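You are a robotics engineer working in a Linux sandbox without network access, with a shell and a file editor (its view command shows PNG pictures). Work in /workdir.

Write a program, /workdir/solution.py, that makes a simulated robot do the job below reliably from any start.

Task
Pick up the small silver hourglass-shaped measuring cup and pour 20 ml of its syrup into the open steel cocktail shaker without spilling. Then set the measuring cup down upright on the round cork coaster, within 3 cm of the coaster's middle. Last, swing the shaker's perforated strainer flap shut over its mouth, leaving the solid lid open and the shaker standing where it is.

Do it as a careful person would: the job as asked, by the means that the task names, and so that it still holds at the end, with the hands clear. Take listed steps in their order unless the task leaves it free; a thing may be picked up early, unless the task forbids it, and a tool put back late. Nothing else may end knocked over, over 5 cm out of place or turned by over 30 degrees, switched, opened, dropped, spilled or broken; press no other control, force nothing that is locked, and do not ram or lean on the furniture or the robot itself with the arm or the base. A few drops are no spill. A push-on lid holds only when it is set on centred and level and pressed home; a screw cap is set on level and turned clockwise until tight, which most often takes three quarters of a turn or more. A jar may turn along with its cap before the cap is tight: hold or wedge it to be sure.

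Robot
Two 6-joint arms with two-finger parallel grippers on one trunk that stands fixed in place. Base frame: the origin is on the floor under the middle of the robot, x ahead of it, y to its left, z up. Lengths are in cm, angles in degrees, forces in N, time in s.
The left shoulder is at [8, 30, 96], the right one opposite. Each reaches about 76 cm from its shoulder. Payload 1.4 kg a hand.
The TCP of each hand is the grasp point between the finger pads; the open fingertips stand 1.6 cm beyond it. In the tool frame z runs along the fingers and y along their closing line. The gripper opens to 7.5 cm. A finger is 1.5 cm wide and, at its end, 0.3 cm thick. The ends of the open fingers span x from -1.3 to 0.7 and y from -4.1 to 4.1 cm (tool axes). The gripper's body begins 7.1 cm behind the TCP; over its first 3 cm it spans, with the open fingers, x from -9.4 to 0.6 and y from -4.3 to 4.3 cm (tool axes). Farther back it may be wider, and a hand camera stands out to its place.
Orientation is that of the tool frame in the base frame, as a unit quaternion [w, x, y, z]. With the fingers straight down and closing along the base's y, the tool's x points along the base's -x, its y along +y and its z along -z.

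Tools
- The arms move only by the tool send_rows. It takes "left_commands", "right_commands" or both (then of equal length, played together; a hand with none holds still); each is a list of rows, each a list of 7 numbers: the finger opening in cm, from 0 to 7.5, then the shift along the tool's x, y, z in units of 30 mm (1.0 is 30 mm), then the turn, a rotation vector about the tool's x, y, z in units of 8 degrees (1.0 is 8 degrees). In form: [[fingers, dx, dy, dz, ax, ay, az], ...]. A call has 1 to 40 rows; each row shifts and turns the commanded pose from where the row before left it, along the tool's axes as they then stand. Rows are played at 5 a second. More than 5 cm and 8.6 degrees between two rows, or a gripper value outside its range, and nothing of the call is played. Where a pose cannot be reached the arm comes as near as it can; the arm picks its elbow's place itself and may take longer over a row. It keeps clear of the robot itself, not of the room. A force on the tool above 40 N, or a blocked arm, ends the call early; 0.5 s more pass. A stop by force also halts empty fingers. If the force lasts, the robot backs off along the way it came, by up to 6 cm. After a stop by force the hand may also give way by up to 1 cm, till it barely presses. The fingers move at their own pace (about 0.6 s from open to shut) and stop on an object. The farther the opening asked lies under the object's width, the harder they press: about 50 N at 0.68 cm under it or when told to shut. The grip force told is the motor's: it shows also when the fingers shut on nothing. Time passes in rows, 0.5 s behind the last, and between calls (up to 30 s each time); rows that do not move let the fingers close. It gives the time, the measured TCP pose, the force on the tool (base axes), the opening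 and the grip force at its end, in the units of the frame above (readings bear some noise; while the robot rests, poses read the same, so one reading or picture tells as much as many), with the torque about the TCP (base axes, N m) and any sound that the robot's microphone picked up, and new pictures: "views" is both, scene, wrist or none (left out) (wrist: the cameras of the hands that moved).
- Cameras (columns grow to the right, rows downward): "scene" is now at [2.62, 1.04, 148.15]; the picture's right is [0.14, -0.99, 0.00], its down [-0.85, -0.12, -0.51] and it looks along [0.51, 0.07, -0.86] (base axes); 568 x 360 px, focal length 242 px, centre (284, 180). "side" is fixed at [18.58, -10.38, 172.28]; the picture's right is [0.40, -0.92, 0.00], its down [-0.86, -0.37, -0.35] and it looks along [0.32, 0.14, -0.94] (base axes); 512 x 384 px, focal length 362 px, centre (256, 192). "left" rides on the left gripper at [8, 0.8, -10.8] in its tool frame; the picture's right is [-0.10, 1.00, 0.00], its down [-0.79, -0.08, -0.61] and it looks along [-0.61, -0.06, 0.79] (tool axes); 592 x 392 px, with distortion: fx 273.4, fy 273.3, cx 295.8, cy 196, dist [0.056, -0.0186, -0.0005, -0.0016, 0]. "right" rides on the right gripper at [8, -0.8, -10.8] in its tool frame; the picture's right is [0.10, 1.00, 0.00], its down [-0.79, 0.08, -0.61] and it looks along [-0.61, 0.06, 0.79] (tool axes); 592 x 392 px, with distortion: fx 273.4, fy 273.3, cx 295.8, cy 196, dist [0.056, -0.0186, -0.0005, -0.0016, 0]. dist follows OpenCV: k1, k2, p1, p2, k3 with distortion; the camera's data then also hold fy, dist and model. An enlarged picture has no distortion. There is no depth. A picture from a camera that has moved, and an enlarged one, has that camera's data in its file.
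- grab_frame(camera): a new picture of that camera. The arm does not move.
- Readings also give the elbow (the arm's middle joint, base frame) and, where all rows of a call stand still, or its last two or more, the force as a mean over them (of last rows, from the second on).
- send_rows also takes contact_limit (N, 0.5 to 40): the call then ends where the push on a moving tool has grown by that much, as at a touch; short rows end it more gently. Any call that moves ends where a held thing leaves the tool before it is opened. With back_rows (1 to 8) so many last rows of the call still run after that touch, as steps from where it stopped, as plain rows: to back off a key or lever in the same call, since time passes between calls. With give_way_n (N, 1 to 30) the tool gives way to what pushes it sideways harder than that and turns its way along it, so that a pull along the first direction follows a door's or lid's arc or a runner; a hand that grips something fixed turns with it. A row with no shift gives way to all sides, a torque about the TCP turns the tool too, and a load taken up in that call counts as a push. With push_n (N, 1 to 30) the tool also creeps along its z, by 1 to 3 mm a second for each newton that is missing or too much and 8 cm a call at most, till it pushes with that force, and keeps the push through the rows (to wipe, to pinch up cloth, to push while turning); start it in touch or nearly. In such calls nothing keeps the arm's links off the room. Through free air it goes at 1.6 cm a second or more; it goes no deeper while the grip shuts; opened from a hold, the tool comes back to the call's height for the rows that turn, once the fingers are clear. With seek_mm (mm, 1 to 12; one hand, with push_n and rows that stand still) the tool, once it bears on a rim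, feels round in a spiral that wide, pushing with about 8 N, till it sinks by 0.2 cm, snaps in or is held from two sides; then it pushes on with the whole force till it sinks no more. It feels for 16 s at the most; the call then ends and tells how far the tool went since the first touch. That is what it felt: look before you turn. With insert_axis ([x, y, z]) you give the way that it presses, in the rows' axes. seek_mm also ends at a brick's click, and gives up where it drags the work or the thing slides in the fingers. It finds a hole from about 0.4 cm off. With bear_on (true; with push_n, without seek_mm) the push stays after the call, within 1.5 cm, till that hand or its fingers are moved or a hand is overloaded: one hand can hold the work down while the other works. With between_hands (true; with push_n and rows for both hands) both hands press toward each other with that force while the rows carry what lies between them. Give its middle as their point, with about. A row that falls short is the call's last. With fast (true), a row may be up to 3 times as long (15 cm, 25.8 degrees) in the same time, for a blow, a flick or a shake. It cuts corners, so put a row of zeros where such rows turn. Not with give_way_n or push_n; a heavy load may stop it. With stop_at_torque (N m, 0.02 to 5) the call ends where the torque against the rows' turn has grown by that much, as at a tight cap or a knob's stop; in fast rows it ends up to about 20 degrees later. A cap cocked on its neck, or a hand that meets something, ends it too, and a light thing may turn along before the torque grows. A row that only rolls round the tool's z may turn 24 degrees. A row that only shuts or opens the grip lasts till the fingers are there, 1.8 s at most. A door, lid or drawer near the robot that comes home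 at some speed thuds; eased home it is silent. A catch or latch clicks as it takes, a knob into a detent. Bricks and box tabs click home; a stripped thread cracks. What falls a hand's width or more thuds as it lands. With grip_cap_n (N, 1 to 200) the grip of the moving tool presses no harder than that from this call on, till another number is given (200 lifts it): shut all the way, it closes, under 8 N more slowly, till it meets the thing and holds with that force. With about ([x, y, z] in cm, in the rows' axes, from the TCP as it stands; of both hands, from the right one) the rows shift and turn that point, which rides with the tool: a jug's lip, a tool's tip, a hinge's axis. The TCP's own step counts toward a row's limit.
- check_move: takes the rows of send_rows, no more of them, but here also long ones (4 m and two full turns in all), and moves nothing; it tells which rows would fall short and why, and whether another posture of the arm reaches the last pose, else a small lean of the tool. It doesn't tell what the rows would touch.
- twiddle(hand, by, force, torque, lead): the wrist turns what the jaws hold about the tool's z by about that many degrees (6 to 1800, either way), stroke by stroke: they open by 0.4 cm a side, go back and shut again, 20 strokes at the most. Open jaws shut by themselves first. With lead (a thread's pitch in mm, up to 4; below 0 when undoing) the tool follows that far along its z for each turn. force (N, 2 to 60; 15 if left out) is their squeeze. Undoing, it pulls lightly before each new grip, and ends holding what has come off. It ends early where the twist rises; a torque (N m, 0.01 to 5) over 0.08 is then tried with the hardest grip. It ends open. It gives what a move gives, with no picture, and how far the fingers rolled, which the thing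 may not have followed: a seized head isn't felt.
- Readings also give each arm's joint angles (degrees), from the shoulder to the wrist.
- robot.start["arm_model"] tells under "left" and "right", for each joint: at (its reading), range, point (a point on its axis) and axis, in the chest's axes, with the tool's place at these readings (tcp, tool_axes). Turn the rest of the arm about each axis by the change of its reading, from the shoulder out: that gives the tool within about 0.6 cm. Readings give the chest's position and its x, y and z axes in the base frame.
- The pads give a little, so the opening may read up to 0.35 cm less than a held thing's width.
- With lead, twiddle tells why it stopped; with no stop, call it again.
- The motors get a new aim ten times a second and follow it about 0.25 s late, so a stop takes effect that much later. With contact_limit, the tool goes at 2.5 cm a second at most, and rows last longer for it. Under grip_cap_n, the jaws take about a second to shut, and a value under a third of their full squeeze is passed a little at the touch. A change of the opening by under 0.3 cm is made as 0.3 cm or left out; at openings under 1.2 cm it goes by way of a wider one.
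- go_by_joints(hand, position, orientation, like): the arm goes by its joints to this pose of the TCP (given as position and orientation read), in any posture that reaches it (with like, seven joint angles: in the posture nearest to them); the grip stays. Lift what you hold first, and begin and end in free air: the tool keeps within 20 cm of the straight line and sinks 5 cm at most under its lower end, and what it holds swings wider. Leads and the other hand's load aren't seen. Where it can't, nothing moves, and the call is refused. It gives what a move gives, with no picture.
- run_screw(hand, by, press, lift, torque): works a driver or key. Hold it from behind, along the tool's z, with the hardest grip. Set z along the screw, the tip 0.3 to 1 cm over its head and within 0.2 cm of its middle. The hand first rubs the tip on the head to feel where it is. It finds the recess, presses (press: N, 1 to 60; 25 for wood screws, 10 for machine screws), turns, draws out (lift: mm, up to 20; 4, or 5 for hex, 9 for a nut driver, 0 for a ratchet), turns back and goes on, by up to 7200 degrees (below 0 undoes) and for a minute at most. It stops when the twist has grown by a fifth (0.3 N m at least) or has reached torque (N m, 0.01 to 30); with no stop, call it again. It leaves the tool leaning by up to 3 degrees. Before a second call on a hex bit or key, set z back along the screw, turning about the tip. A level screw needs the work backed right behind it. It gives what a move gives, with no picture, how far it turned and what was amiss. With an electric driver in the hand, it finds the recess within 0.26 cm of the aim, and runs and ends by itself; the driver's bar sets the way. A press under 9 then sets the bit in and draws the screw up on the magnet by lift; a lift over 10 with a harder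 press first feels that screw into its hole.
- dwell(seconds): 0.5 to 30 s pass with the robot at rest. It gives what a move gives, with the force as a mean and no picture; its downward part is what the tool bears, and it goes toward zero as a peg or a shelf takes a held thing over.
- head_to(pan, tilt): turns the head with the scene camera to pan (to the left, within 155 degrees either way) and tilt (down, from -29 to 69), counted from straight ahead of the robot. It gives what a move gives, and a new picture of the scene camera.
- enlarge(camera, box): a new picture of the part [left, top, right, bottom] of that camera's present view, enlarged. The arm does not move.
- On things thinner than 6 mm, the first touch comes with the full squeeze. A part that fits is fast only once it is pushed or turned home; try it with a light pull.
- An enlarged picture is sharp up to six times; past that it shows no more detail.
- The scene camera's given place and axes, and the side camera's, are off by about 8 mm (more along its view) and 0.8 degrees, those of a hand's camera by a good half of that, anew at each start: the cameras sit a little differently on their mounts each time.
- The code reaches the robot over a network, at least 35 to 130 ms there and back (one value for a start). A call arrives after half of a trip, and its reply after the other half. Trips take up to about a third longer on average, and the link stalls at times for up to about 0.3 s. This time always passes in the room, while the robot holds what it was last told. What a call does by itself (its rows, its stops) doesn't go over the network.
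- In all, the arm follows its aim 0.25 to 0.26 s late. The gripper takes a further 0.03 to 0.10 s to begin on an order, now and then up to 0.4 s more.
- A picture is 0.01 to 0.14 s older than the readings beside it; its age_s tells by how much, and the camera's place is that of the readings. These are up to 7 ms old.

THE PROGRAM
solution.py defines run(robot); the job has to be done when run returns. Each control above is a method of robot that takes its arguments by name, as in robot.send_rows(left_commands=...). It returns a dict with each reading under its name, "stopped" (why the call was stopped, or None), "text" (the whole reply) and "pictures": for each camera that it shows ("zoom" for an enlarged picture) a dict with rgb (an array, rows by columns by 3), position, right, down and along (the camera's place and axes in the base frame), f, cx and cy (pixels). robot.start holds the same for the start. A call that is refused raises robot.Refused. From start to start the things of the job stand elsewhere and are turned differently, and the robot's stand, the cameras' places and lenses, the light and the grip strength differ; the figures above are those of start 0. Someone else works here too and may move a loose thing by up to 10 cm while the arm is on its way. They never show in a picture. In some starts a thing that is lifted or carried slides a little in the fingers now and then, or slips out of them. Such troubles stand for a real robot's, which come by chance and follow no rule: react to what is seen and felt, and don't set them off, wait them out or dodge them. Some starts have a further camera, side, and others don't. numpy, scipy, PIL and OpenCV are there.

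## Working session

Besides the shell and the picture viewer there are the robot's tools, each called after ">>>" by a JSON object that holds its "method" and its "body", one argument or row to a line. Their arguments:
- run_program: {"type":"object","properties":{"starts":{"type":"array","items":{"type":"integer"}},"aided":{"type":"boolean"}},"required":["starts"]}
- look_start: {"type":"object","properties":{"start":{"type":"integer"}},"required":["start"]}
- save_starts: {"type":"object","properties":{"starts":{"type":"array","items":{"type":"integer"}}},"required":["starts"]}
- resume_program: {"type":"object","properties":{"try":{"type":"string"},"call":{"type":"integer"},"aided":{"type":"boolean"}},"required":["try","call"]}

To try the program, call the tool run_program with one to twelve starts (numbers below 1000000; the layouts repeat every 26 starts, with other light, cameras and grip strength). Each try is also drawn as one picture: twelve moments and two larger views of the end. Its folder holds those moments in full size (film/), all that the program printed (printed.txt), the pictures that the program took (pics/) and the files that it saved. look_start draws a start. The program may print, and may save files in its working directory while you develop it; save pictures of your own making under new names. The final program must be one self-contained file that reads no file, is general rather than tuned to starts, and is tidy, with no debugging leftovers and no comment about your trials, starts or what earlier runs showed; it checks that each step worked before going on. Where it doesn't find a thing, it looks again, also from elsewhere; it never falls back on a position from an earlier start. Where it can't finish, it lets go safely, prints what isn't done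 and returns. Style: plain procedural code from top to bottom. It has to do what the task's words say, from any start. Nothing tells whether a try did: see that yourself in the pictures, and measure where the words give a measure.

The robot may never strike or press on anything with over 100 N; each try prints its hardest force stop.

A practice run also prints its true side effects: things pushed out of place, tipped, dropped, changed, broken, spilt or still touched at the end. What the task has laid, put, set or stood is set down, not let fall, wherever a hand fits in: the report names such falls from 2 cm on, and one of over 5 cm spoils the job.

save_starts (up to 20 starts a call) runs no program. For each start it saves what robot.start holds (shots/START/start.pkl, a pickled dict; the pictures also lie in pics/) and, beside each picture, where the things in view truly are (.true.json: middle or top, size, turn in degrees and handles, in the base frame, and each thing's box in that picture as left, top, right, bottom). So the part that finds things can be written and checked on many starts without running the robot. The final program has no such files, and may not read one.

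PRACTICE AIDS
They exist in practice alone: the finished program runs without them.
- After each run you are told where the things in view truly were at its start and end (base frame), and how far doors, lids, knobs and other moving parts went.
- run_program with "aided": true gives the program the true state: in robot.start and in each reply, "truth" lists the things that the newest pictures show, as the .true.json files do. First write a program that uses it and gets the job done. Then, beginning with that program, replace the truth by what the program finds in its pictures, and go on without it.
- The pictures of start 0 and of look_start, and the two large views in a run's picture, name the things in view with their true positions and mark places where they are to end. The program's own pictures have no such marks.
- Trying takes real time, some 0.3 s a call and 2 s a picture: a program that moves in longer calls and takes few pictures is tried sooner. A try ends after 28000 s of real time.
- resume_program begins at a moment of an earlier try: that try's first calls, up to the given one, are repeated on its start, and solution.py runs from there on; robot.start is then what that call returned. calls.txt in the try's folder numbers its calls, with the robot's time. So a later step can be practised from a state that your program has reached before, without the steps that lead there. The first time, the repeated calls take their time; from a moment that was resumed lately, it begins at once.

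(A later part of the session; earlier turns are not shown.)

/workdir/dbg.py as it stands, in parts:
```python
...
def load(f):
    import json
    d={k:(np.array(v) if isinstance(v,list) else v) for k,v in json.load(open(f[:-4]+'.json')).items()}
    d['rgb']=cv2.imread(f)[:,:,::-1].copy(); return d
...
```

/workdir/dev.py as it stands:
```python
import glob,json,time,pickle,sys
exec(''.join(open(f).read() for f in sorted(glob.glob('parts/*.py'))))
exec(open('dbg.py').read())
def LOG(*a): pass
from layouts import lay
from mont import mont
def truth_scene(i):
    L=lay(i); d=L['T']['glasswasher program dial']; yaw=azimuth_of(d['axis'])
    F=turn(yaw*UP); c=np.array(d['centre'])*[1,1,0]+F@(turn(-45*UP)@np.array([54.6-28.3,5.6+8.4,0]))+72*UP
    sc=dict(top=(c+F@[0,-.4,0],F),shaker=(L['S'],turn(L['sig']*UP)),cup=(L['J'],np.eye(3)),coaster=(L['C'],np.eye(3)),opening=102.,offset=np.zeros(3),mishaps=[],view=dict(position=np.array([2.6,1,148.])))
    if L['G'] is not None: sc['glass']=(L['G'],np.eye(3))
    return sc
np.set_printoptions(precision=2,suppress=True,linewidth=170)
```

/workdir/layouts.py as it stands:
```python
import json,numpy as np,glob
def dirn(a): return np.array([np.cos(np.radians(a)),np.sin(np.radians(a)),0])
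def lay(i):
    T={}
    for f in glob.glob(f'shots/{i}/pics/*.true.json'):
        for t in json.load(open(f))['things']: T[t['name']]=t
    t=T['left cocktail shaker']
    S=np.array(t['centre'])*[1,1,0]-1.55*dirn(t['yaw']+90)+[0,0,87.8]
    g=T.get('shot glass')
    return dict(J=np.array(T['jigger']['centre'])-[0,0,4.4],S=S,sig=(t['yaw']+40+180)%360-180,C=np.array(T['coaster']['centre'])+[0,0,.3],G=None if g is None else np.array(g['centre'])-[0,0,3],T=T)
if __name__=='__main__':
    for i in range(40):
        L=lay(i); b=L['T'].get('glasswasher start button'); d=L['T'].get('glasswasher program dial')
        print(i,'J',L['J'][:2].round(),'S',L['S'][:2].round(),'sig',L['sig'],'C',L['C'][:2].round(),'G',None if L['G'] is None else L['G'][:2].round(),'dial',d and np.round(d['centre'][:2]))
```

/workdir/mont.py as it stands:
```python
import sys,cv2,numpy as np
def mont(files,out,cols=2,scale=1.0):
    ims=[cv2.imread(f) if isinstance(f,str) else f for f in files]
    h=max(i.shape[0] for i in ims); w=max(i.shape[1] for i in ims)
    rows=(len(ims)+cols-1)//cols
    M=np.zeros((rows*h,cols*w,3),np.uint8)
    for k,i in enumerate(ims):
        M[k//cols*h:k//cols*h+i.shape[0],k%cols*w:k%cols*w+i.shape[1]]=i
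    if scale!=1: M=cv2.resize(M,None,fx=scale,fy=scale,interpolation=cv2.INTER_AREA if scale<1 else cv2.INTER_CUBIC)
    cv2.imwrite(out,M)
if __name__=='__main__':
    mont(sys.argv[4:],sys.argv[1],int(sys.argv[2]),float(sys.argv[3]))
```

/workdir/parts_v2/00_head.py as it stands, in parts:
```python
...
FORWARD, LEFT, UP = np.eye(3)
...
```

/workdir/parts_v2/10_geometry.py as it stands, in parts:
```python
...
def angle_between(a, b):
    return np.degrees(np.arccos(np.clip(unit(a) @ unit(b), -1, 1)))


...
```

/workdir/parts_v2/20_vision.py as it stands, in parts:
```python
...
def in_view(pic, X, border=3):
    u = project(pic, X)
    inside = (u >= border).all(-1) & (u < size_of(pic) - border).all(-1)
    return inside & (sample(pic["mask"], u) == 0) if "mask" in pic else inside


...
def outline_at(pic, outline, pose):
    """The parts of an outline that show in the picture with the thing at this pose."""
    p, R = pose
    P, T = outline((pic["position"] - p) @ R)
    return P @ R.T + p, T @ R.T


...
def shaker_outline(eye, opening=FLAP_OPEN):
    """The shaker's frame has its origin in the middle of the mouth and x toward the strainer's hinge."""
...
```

View /workdir/runs/026_start4/film.png

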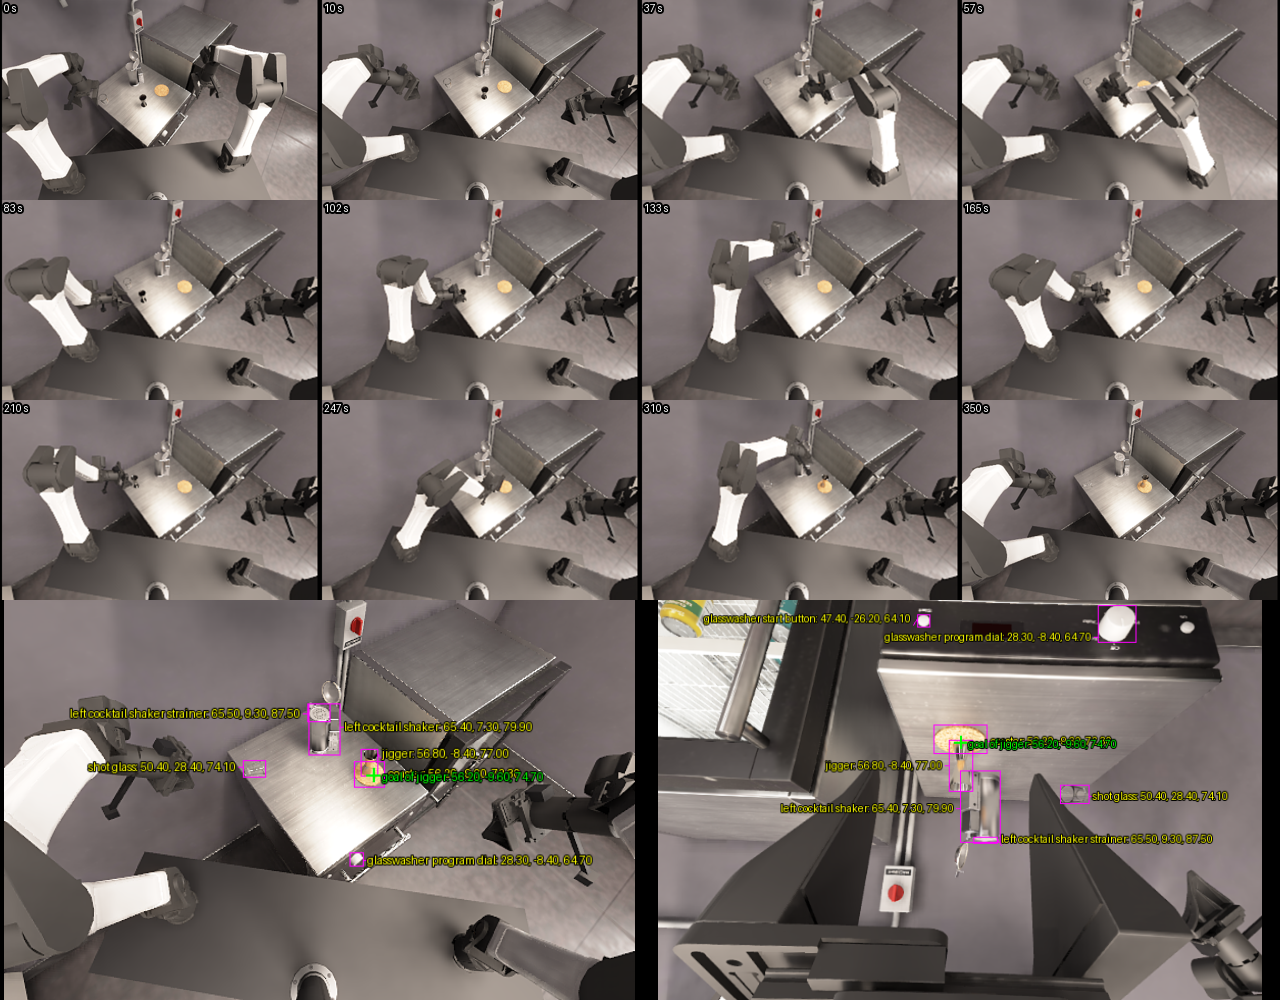

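```bash
cd /workdir; cat > t53.py <<'E'
import glob,re,sys,numpy as np
from layouts import lay
S={}
for d in sorted(sum((glob.glob('runs/%s_*'%a) for a in sys.argv[1:]),[])):
    s=int(d.split('start')[1])%26; L=lay(s); cup=L['J']
    for l in open(d+'/log.txt'):
        if ' survey ' in l:
            n=l.split()[2]; p=np.array(re.search(r'\[(.*?)\]',l)[1].split(),float); q=float(l.split()[-1])
            if n=='cup': S.setdefault((n,'?'),[]).append(q); continue
            t={'glass':L['G'],'shaker':L['S'],'coaster':L['C']}[n]
            S.setdefault((n,str(np.linalg.norm((p-t)[:2])<3.5)),[]).append(q)
for k in sorted(S): print(k,len(S[k]),np.histogram(S[k],np.arange(0,1.01,.05))[0])
E
python3 t53.py 025 026; grep -h "survey glass\|level\| edge \|content" runs/026_start5/log.txt | head -40; awk '$1>=90 && $1<=110' runs/026_start2/log.txt | grep -v survey | cut -c1-170
```

```text
('coaster', 'False') 67 [ 0  0  1 11 30 24  1  0  0  0  0  0  0  0  0  0  0  0  0  0]
('coaster', 'True') 277 [ 0  0  0  0  3  1  1  0  3  0  5  3  5 20 23 20 55 14 31 93]
('cup', '?') 288 [ 0  0  0  9 29 19 22  5 10 10  1 10 20 94 39 16  4  0  0  0]
('glass', 'False') 139 [ 0  0  4 16 42 38 17 15  4  1  2  0  0  0  0  0  0  0  0  0]
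('glass', 'True') 241 [  0   0   1   0   0   2   5   1   1   1   1   2  12  47  41 101  26   0
   0   0]
('shaker', 'False') 73 [ 0  0 12 40 17  3  1  0  0  0  0  0  0  0  0  0  0  0  0  0]
('shaker', 'True') 370 [ 0  0  1  4  0  9  6  4 12 24 25 64 44 98 59 20  0  0  0  0]
7 survey glass [36.19  2.41 72.  ] 0.31
7 survey glass [45.25 15.48 72.  ] 0.37
7 survey glass [51.17 17.97 72.  ] 0.27
7 survey glass [ 55.96 -22.43  72.  ] 0.21
7 survey glass [36.23  2.38 72.  ] 0.34
7 survey glass [44.84 15.38 72.  ] 0.39
7 survey glass [51.18 17.94 72.  ] 0.25
7 survey glass [ 55.94 -22.44  72.  ] 0.20
7 survey glass [36.19  2.41 72.  ] 0.33
7 survey glass [45.22 15.48 72.  ] 0.35
7 survey glass [51.19 17.98 72.  ] 0.29
7 survey glass [ 54.62 -23.67  72.  ] 0.20
7 survey glass [52.44 22.47 72.  ] 0.68
7 level 7.88 0.65 0.83 lean [ 0.27 -0.26] #3
7 level 7.88 0.65 0.77 lean [ 0.34 -0.32] #4
7 level 7.86 0.70 0.78 lean [ 0.34 -0.37] #5
7 content 25.34 {}
7 edge 1.97 [44.66 -4.28 72.  ]
25 survey glass [44.84 15.39 72.  ] 0.36
25 survey glass [51.19 17.97 72.  ] 0.30
49 survey glass [43.72 13.82 72.34] 0.36
49 survey glass [50.13 16.44 72.34] 0.25
77 survey glass [44.09 13.93 72.34] 0.34
77 survey glass [50.08 16.38 72.34] 0.28
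85 survey glass [45.49 15.68 72.34] 0.37
85 survey glass [50.08 16.37 72.34] 0.26
115 survey glass [46.2  14.29 71.25] 0.30
115 survey glass [50.16 16.33 71.25] 0.28
165 edge 5.07 [56.59 30.37 72.03]
174 survey glass [43.97 13.05 72.03] 0.38
174 survey glass [50.36 15.67 72.03] 0.24
202 survey glass [44.34 13.15 72.03] 0.38
202 survey glass [60.93 30.09 72.03] 0.28
202 level 5.35 0.08 0.61 lean [ 0.51 -0.45] #30
202 level 5.32 0.07 0.68 lean [ 0.6  -0.75] #31
202 level 5.34 0.04 0.67 lean [ 0.62 -0.97] #32
202 content None {'keep': np.float64(5.336356034222927), 'aim': np.float64(5.336356034222927)}
210 survey glass [43.97 13.05 72.03] 0.37
210 survey glass [60.45 30.84 72.03] 0.37
235 survey glass [43.92 14.76 71.08] 0.36
96 rows l 9 [42.9 16.  77.1] lag [-0.1  0.   0.3] lead [0. 0. 0.] F [-1.8  1.3  3.4] w 7.50 q [  5.  34.   0. 149. -62.  42. -28.] 
96    true cup [44.3, 12.2, 76.4] 0
96 sight cup [-0.07 -0.56 -0.28] 0.70 lean [-0.04 -1.02] #16
99 rows l 8 [45.  11.8 76. ] lag [-0.1  0.1  0.2] lead [0. 0. 0.] F [-1.8  1.   2.1] w 7.50 q [ 11.  41.   0. 142. -68.  46. -21.] 
99    true cup [44.3, 12.2, 76.4] 0
99 sight cup [-0.04 -0.69  0.12] 0.66 lean [ 1.29 -1.11] #17
101 rows l 7 [45.  11.2 73.6] lag [-0.1  0.1  0.2] lead [0. 0. 0.] F [-2.5  0.9  2.6] w 7.50 q [ 12.  47.   0. 140. -70.  47. -20.] 
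102 rows l 2 [45.1 11.1 73.4] lag [-0.1  0.1  0.1] lead [ 0.1 -0.1 -0.1] F [-0.6  0.9  2. ] w 7.50 q [ 12.  47.   0. 140. -72.  48. -19.] 
106 rows l 8 [45.2 11.  73.5] lag [0.  0.1 0.2] lead [ 0.1 -0.1 -0.1] F [-0.3  0.8  3. ] w 3.52 q [ 13.  48.   0. 139. -72.  48. -19.] 
108 rows l 4 [45.2 11.  73.5] lag [0.  0.1 0.2] lead [ 0.1 -0.1 -0.1] F [-0.8  0.4  2.4] w 7.50 q [ 13.  48.   0. 139. -72.  48. -19.] 
108 TROUBLE the fingers haven't closed on the cup as they should
```

```bash
cd /workdir; awk '$1>=38 && $1<=200' runs/026_start8/log.txt | grep -v "survey" | awk '$2!="rows" || ($1>=90 && $1<=140)' | cut -c1-190
```

```text
41    true cup [35.0, 5.1, 78.4] 5
41 grip [ 2.46 -0.09  0.42] z[-0.96 -0.   -0.27] 0.61 lean [ 1.25 -4.42] #9
41 route 0.62 3 [61.1  -5.17 86.12] z[ 0.96 -0.02 -0.27]
48    true cup [61.0, -4.6, 88.0] 1
48 grip [ 2.56 -0.05  0.31] z[-0.96  0.01 -0.27] 0.70 lean [0.75 0.31] #10
48    true cup [61.0, -4.5, 88.0] 1
48 sight shaker [-0.51 -0.19  0.08] 0.60 lean [-0.8  0.7] #11
48 pour 0.80 [-1.42 90.   16.   15.   14.   13.   12.   13.   13.  ]
48 route 0.42 3 [68.46  2.11 97.37] z[ 0.97 -0.03 -0.26]
56    true cup [68.4, 2.6, 99.1] 1
56 grip [ 2.51 -0.06  0.32] z[-0.96  0.01 -0.27] 0.72 lean [0.27 0.82] #12
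59    true cup [70.3, 1.2, 98.6] 17
59 grip [2.69 0.04 0.19] z[-0.98 -0.01 -0.19] 0.68 lean [ 5.39 16.3 ] #13
59    true cup [70.3, 1.3, 98.6] 17
59 sight shaker [ 0.04 -0.04  0.06] 0.54 lean [-0.79  0.11] #14
65 tilt 18.00 18.20
69    true cup [70.6, -0.5, 100.0] 39
69 grip [2.75 0.02 0.15] z[-0.98  0.   -0.21] 0.67 lean [-1.86 37.23] #15
69    true cup [70.6, -0.5, 99.9] 39
69 sight shaker [ 0.34  0.25 -0.1 ] 0.44 lean [-0.97 -1.24] #16
74 tilt 40 39.85
78    true cup [71.2, -0.6, 99.4] 58
78 grip [ 2.76 -0.    0.11] z[-0.98  0.01 -0.2 ] 0.67 lean [ 1.45 49.26] #17
78    true cup [71.2, -0.6, 99.4] 58
78 sight shaker [ 0.31  0.36 -0.19] 0.48 lean [-3.63 -2.07] #18
84 tilt 61.10 61.03
87    true cup [70.6, -0.3, 100.2] 63
87 grip [ 2.79 -0.01  0.09] z[-0.98  0.   -0.19] 0.74 lean [ 0.14 51.63] #19
87    true cup [70.6, -0.3, 100.2] 63
87 sight shaker [ 0.05 -0.13 -0.12] 0.48 lean [-4.98 -3.17] #20
90 rows l 3 [ 70.2  -2.5 100.2] lag [ 0.1  0.2 -1.1] lead [-0.1 -0.1  1.8] F [ 5.9 -2.6 -0.4] w 2.51 q [ 27.  54.   0.  71. -38. 106.  66.] 
91 rows l 3 [ 70.2  -2.6 100. ] lag [ 0.1  0.2 -0.8] lead [-0.1 -0.2  1.3] F [ 1.7  0.5 -0.3] w 2.51 q [ 27.  54.   0.  71. -38. 106.  66.] 
91 tilt 67.60 67.66
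92 rows l 2 [ 70.1  -2.7 100.1] lag [ 0.   0.1 -0.9] lead [-0.1 -0.2  1.3] F [ 4.2 -0.8  0.2] w 2.51 q [ 27.  54.   0.  71. -38. 106.  67.] 
97 rows l 20 [ 70.1  -2.6 100.1] lag [ 0.   0.1 -0.9] lead [-0.1 -0.2  1.3] F [ 2.9 -1.3 -0.6] w 2.51 q [ 27.  54.   0.  71. -38. 106.  67.] 
97    true cup [70.3, -0.6, 100.7] 65
97 grip [2.81 0.01 0.04] z[-0.98  0.   -0.19] 0.70 lean [-1.03 52.15] #21
97 tilt 69.10 68.74
102 rows l 21 [68.4  1.7 96.3] lag [-0.1 -0.  -1.8] lead [-0.1 -0.2  1.3] F [ 6.2 -2.  -2. ] w 2.51 q [ 31.  52.   0.  72. -28. 120.   2.] 
102 edge 1.88 [46.15 14.09 71.46]
102 route 0.61 4 [46.64 13.51 81.16] z[ 0.61 -0.73 -0.29]
110 rows l 28 [46.2 13.7 80.8] lag [-0.4  0.2 -0.4] lead [0. 0. 0.] F [-2.   0.1  2. ] w 2.40 q [  9.  35.   0. 144. -68.  52. -11.] 
110    true cup [46.4, 13.6, 82.5] 14
110 grip [ 2.98 -0.01 -0.08] z[-1.   -0.01 -0.08] 0.70 lean [ 9.05 -9.79] #22
114 rows l 8 [46.7 13.6 76.4] lag [0.1 0.  0.2] lead [0. 0. 0.] F [-1.2  0.1  2.2] w 2.40 q [  8.  52.   0. 140. -87.  50.  -8.]  left hand out of reach, approached as far as the arm can: ro
115 rows l 3 [46.8 13.7 76.4] lag [0.3 0.1 0.4] lead [-0.1 -0.  -0.2] F [-0.7  0.5  2. ] w 2.40 q [  8.  52.   0. 140. -87.  49.  -8.] 
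116 rows l 2 [46.8 13.7 76.4] lag [0.4 0.2 0.6] lead [-0.2 -0.1 -0.4] F [-1.1  0.6  1.9] w 2.40 q [  8.  52.   0. 140. -87.  49.  -8.] 
117 rows l 2 [46.9 13.6 76.5] lag [0.7 0.1 1. ] lead [-0.4 -0.1 -0.6] F [0.7 0.6 3.1] w 2.40 q [  8.  52.   0. 140. -87.  48.  -8.]  left hand out of reach, approached as far as the arm can:
117 rows l 3 [46.9 13.6 76.5] lag [ 0.6 -0.1  0.7] lead [-0.2  0.  -0.3] F [ 0.2 -0.5  1.6] w 2.40 q [  8.  52.   0. 140. -87.  48.  -8.]  left hand out of reach, approached as far as the ar
118 rows l 2 [46.9 13.6 76.2] lag [-0.  0. -0.] lead [0. 0. 0.] F [-1.1  0.2  3.1] w 2.40 q [  8.  52.   0. 139. -87.  48.  -8.] 
119 rows l 2 [46.9 13.6 76. ] lag [-0.  0.  0.] lead [0. 0. 0.] F [-0.9  0.4  4.3] w 2.40 q [  8.  53.   0. 139. -87.  48.  -8.] 
120 rows l 2 [46.8 13.6 75.5] lag [-0.1  0.  -0.1] lead [0. 0. 0.] F [-0.7 -0.2  2.5] w 2.40 q [  8.  54.   0. 139. -88.  48.  -8.] 
121 rows l 2 [47.  13.6 75.5] lag [0.1 0.  0.2] lead [0. 0. 0.] F [-1.  -0.2  1.9] w 2.40 q [  8.  54.   0. 138. -87.  48.  -8.] 
122 rows l 2 [47.1 13.6 75.3] lag [0.2 0.  0.2] lead [0. 0. 0.] F [-2.7 -1.1  3.6] w 2.40 q [  8.  55.   0. 138. -88.  48.  -8.] 
123 rows l 2 [47.  13.7 74.8] lag [0.1 0.1 0.1] lead [0. 0. 0.] F [-0.4 -1.3  3. ] w 2.40 q [  8.  56.   0. 138. -88.  48.  -8.] 
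124 rows l 2 [47.  13.7 74.8] lag [0.1 0.1 0.4] lead [0. 0. 0.] F [-1.4 -0.7  3.3] w 2.40 q [  8.  56.   0. 138. -88.  48.  -8.]  left hand out of reach, approached as far as the arm can: ro
125 rows l 2 [47.2 13.6 74.6] lag [ 0.2 -0.1  0.1] lead [0. 0. 0.] F [ 0.3 -0.6 -0.9] w 2.40 q [  8.  56.   0. 137. -88.  48.  -9.] 
126 rows l 2 [47.2 13.7 74.6] lag [ 0.2 -0.1  0.3] lead [0. 0. 0.] F [-1.1  0.8  3.4] w 2.40 q [  8.  56.   0. 137. -88.  48.  -9.] 
127 rows l 2 [47.4 13.7 74.5] lag [ 0.3 -0.   0.6] lead [0. 0. 0.] F [-0.8  0.5  4.1] w 2.40 q [  8.  57.   0. 136. -88.  48.  -9.] 
128 rows l 2 [47.5 13.6 74.5] lag [ 0.5 -0.1  0.9] lead [0. 0. 0.] F [-1.3 -0.1  4.9] w 2.40 q [  7.  57.   0. 136. -88.  47.  -9.] 
128 pressed [2.17 1.86 1.58 1.16 1.15 0.89 0.47 0.47 0.23 0.2  0.17 0.16]
129 rows l 2 [47.5 13.6 74.6] lag [ 0.5 -0.1  0.3] lead [0. 0. 0.] F [ 0.3 -0.7 -0.6] w 2.40 q [  7.  57.   0. 136. -88.  48.  -9.] 
130 rows l 4 [47.4 13.7 74.4] lag [ 0.4 -0.   0.2] lead [0. 0. 0.] F [-1.8 -0.4  1.4] w 7.50 q [  7.  57.   0. 136. -88.  48.  -9.] 
132 rows l 14 [46.8 14.6 76.6] lag [ 5.  -6.  -2.9] lead [0. 0. 0.] F [ 0.8 -0.3 -4.2] w 7.50 q [  6.  52.   0. 140. -88.  47.  -8.]  left hand out of reach, approached as far as the arm can
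132 TROUBLE the left arm didn't get through: it fell short
132 route 0.08 3 [30. 35. 96.] z[ 0.44 -0.37 -0.82]
136 rows l 17 [30.1 34.9 96. ] lag [ 0.1 -0.1  0. ] lead [0. 0. 0.] F [ 0.5 -0.2 -1.7] w 7.50 q [-25. -19.   0. 128.  52.  58. -57.] 
136 level 5.71 1.27 0.78 lean [0.72 0.24] #23
136 level 5.71 1.30 0.80 lean [0.8  0.42] #24
136 level 5.71 1.34 0.79 lean [0.79 0.54] #25
136 content 7.83 {'keep': np.float64(4.944692966285157), 'aim': np.float64(4.944692966285157)}
136 waist left 0.34 -70
136 route 0.83 1 [45.15 22.4  79.5 ] z[ 0.32 -0.88 -0.34]
142    true cup [47.5, 14.0, 76.4] 0
142 sight cup [-0.68 -0.63 -0.02] 0.75 lean [0.39 0.92] #26
152    true cup [47.5, 14.0, 76.4] 0
152 sight cup [-0.02  0.02 -0.07] 0.74 lean [0.32 1.02] #27
154    true cup [47.5, 14.0, 76.4] 0
154 sight cup [-0.14  0.29 -0.21] 0.72 lean [ 0.51 -0.24] #28
164    true cup [47.6, 13.7, 78.2] 5
164 grip [ 2.59 -0.01  0.51] z[-0.96 -0.01 -0.27] 0.65 lean [ 1.82 -4.44] #29
164 route 0.58 3 [61.08 -5.17 86.13] z[ 0.96 -0.02 -0.27]
170    true cup [62.3, -4.4, 87.8] 2
170 grip [ 3.41 -0.07  1.5 ] z[-0.97  0.   -0.24] 0.73 lean [ 2.29 -0.12] #30
170    true cup [62.3, -4.4, 87.8] 2
170 sight shaker [-0.75 -0.47  0.07] 0.58 lean [-0.92  1.38] #31
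170 pour 0.89 [ 8.32 90.   14.   13.   12.   11.   12.   12.   13.  ]
170 route 0.52 3 [67.65  1.6  96.47] z[ 0.97  0.14 -0.22]
181    true cup [68.5, 2.1, 98.2] 2
181 grip [ 3.41 -0.03  1.48] z[-0.97  0.   -0.23] 0.63 lean [-1.12  1.44] #32
181 TROUBLE the cup slides toward the fingertips
181 edge 1.74 [40.21  8.44 71.76]
181 route 0.39 4 [40.19  8.8  82.46] z[ 0.32 -0.9  -0.3 ]
192    true cup [40.6, 8.0, 83.9] 6
192 grip [ 3.27 -0.01  1.52] z[-0.97 -0.01 -0.23] 0.44 lean [ 1.56 -3.98] #33
```

```bash
cd /workdir; export OMP_NUM_THREADS=1; cat > t54.py <<'E'
from t37 import *
rows=[]
for d in sorted(sum((glob.glob('runs/%s_*'%a) for a in sys.argv[1:]),[])):
    L=open(d+'/log.txt').read().split('\n'); sights=[]; 
    for i,l in enumerate(L):
        w=l.split()
        if w[1:3]==['sight','shaker']:
            pic,pose,prior,tr,t=pickle.load(gzip.open(d+'/sight%02d.pkl.gz'%int(l.split('#')[1])))
            P=outline_at(pic,lambda e:shaker_outline(e,prior[2]),prior[0])[0]
            sights.append((pose[1][:,2],in_view(pic,P).mean()))
        if w[1:2]==['grip']: g=int(l.split('#')[1]); ntilt=0
        if w[1:2]==['tilt'] and L[i-1].split()[1]=='grip':
            pic,pose,prior,tr,t=pickle.load(gzip.open(d+'/grip%02d.pkl.gz'%g)); true=tr['jigger']['tilt']; z=pose[1][:,2]
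            c=[x.split()[2] for x in L[i:] if x.split()[1:2]==['content']][0]
            S=sights[-5:]
            e=[angle_between(z,s[0])-true for s in S]+[angle_between(z,UP)-true]
            rows.append(e+[np.mean(e[:3]),np.mean(e[1:3]),np.mean(e[:5]),np.average(e[:5],weights=[s[1]**2*k for s,k in zip(S,(.3,1,1,1,1))])])
            print(d[5:].ljust(12),'aim',w[2],'true',true,'left',c,'err',np.round(e,1),'share',np.array([s[1] for s in S]))
R=np.array(rows); print(R.mean(0),R.std(0))
E
python3 t54.py 025 026; python3 mont.py v/a.png 3 0.8 runs/026_start2/fit1[567]_sight.jpg runs/026_start5/fit3[01]_level.jpg runs/026_start4/fit32_level.jpg
```

```text
025_start0   aim 67.42 true 68 left 5.75 err [-0.5 -0.   0.1 -0.6 -0.6  1.6] share [0.77 0.44 0.3  0.26 0.25]
025_start16  aim 69.27 true 66 left 5.21 err [-0.   1.1  1.9  3.   3.2 -0.7] share [0.77 0.34 0.35 0.22 0.21]
025_start18  aim 70.67 true 70 left 4.03 err [0.6 1.  0.8 0.6 0.5 0.2] share [0.73 0.54 0.52 0.39 0.4 ]
025_start2   aim 67.33 true 67 left 5.63 err [0.2 0.8 0.4 0.5 0.5 0.2] share [0.75 0.5  0.46 0.4  0.37]
025_start23  aim 69.23 true 69 left 5.12 err [-0.  -0.2  0.4  0.5 -0.  -0.5] share [0.77 0.47 0.37 0.25 0.24]
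025_start24  aim 68.48 true 68 left 4.44 err [ 0.1 -0.3 -0.3 -0.2  0.1  1.1] share [0.84 0.39 0.47 0.43 0.41]
025_start5   aim 67.52 true 67 left None err [ 0.3  1.   0.9 -0.1  0.5 -2.9] share [0.75 0.52 0.49 0.44 0.43]
025_start8   aim 69.38 true 66 left 5.70 err [0.2 0.8 0.3 2.8 3.  0.8] share [0.78 0.43 0.37 0.22 0.22]
026_start10  aim 69.71 true 69 left 4.40 err [0.3 0.1 0.4 0.4 0.8 0.7] share [0.78 0.55 0.52 0.5  0.47]
026_start12  aim 68.53 true 68 left 4.31 err [0.2 0.6 0.4 0.3 0.4 0.4] share [0.75 0.57 0.6  0.55 0.54]
026_start14  aim 69.52 true 71 left 5.44 err [ 1.3  1.4  0.7 -0.1 -1.2 -0. ] share [0.77 0.56 0.54 0.48 0.44]
026_start17  aim 69.32 true 69 left 4.99 err [ 1.4  0.9  0.4 -0.   0.   2.4] share [0.75 0.54 0.5  0.42 0.41]
026_start18  aim 70.19 true 70 left 4.44 err [0.1 0.1 0.7 0.1 0.1 0.1] share [0.76 0.55 0.53 0.41 0.37]
026_start2   aim 67.19 true 65 left 6.10 err [0.2 0.3 0.6 1.3 2.2 0.5] share [0.71 0.5  0.45 0.37 0.39]
026_start20  aim 68.79 true 69 left 4.82 err [-0.3 -0.9 -0.9 -0.9 -0.8 -1.4] share [0.81 0.54 0.6  0.51 0.5 ]
026_start22  aim 68.74 true 69 left 4.69 err [0.6 0.4 0.3 0.2 0.2 0.4] share [0.72 0.53 0.39 0.3  0.28]
026_start4   aim 68.68 true 68 left 6.45 err [ 0.2 -0.2  0.8  0.4  0.4  0.9] share [0.77 0.55 0.54 0.51 0.49]
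026_start5   aim 68.36 true 67 left None err [ 0.5  0.8  1.4  1.9  1.1 -2.2] share [0.76 0.57 0.55 0.5  0.49]
026_start7   aim 69.14 true 70 left 5.02 err [ 1.6  0.8 -0.  -0.6 -0.7 -2.1] share [0.75 0.54 0.5  0.44 0.44]
026_start8   aim 69.10 true 65 left 7.83 err [-0.1  0.4  1.8  2.6  3.7  0.6] share [0.76 0.34 0.31 0.26 0.26]
026_start8   aim 72.99 true 71 left 3.83 err [ 0.1 -0.2  1.   1.8  1.7  1.2] share [0.73 0.22 0.3  0.22 0.19]
[0.33 0.43 0.57 0.67 0.72 0.07 0.44 0.5  0.54 0.47] [0.51 0.56 0.62 1.11 1.3  1.27 0.42 0.51 0.6  0.48]
```

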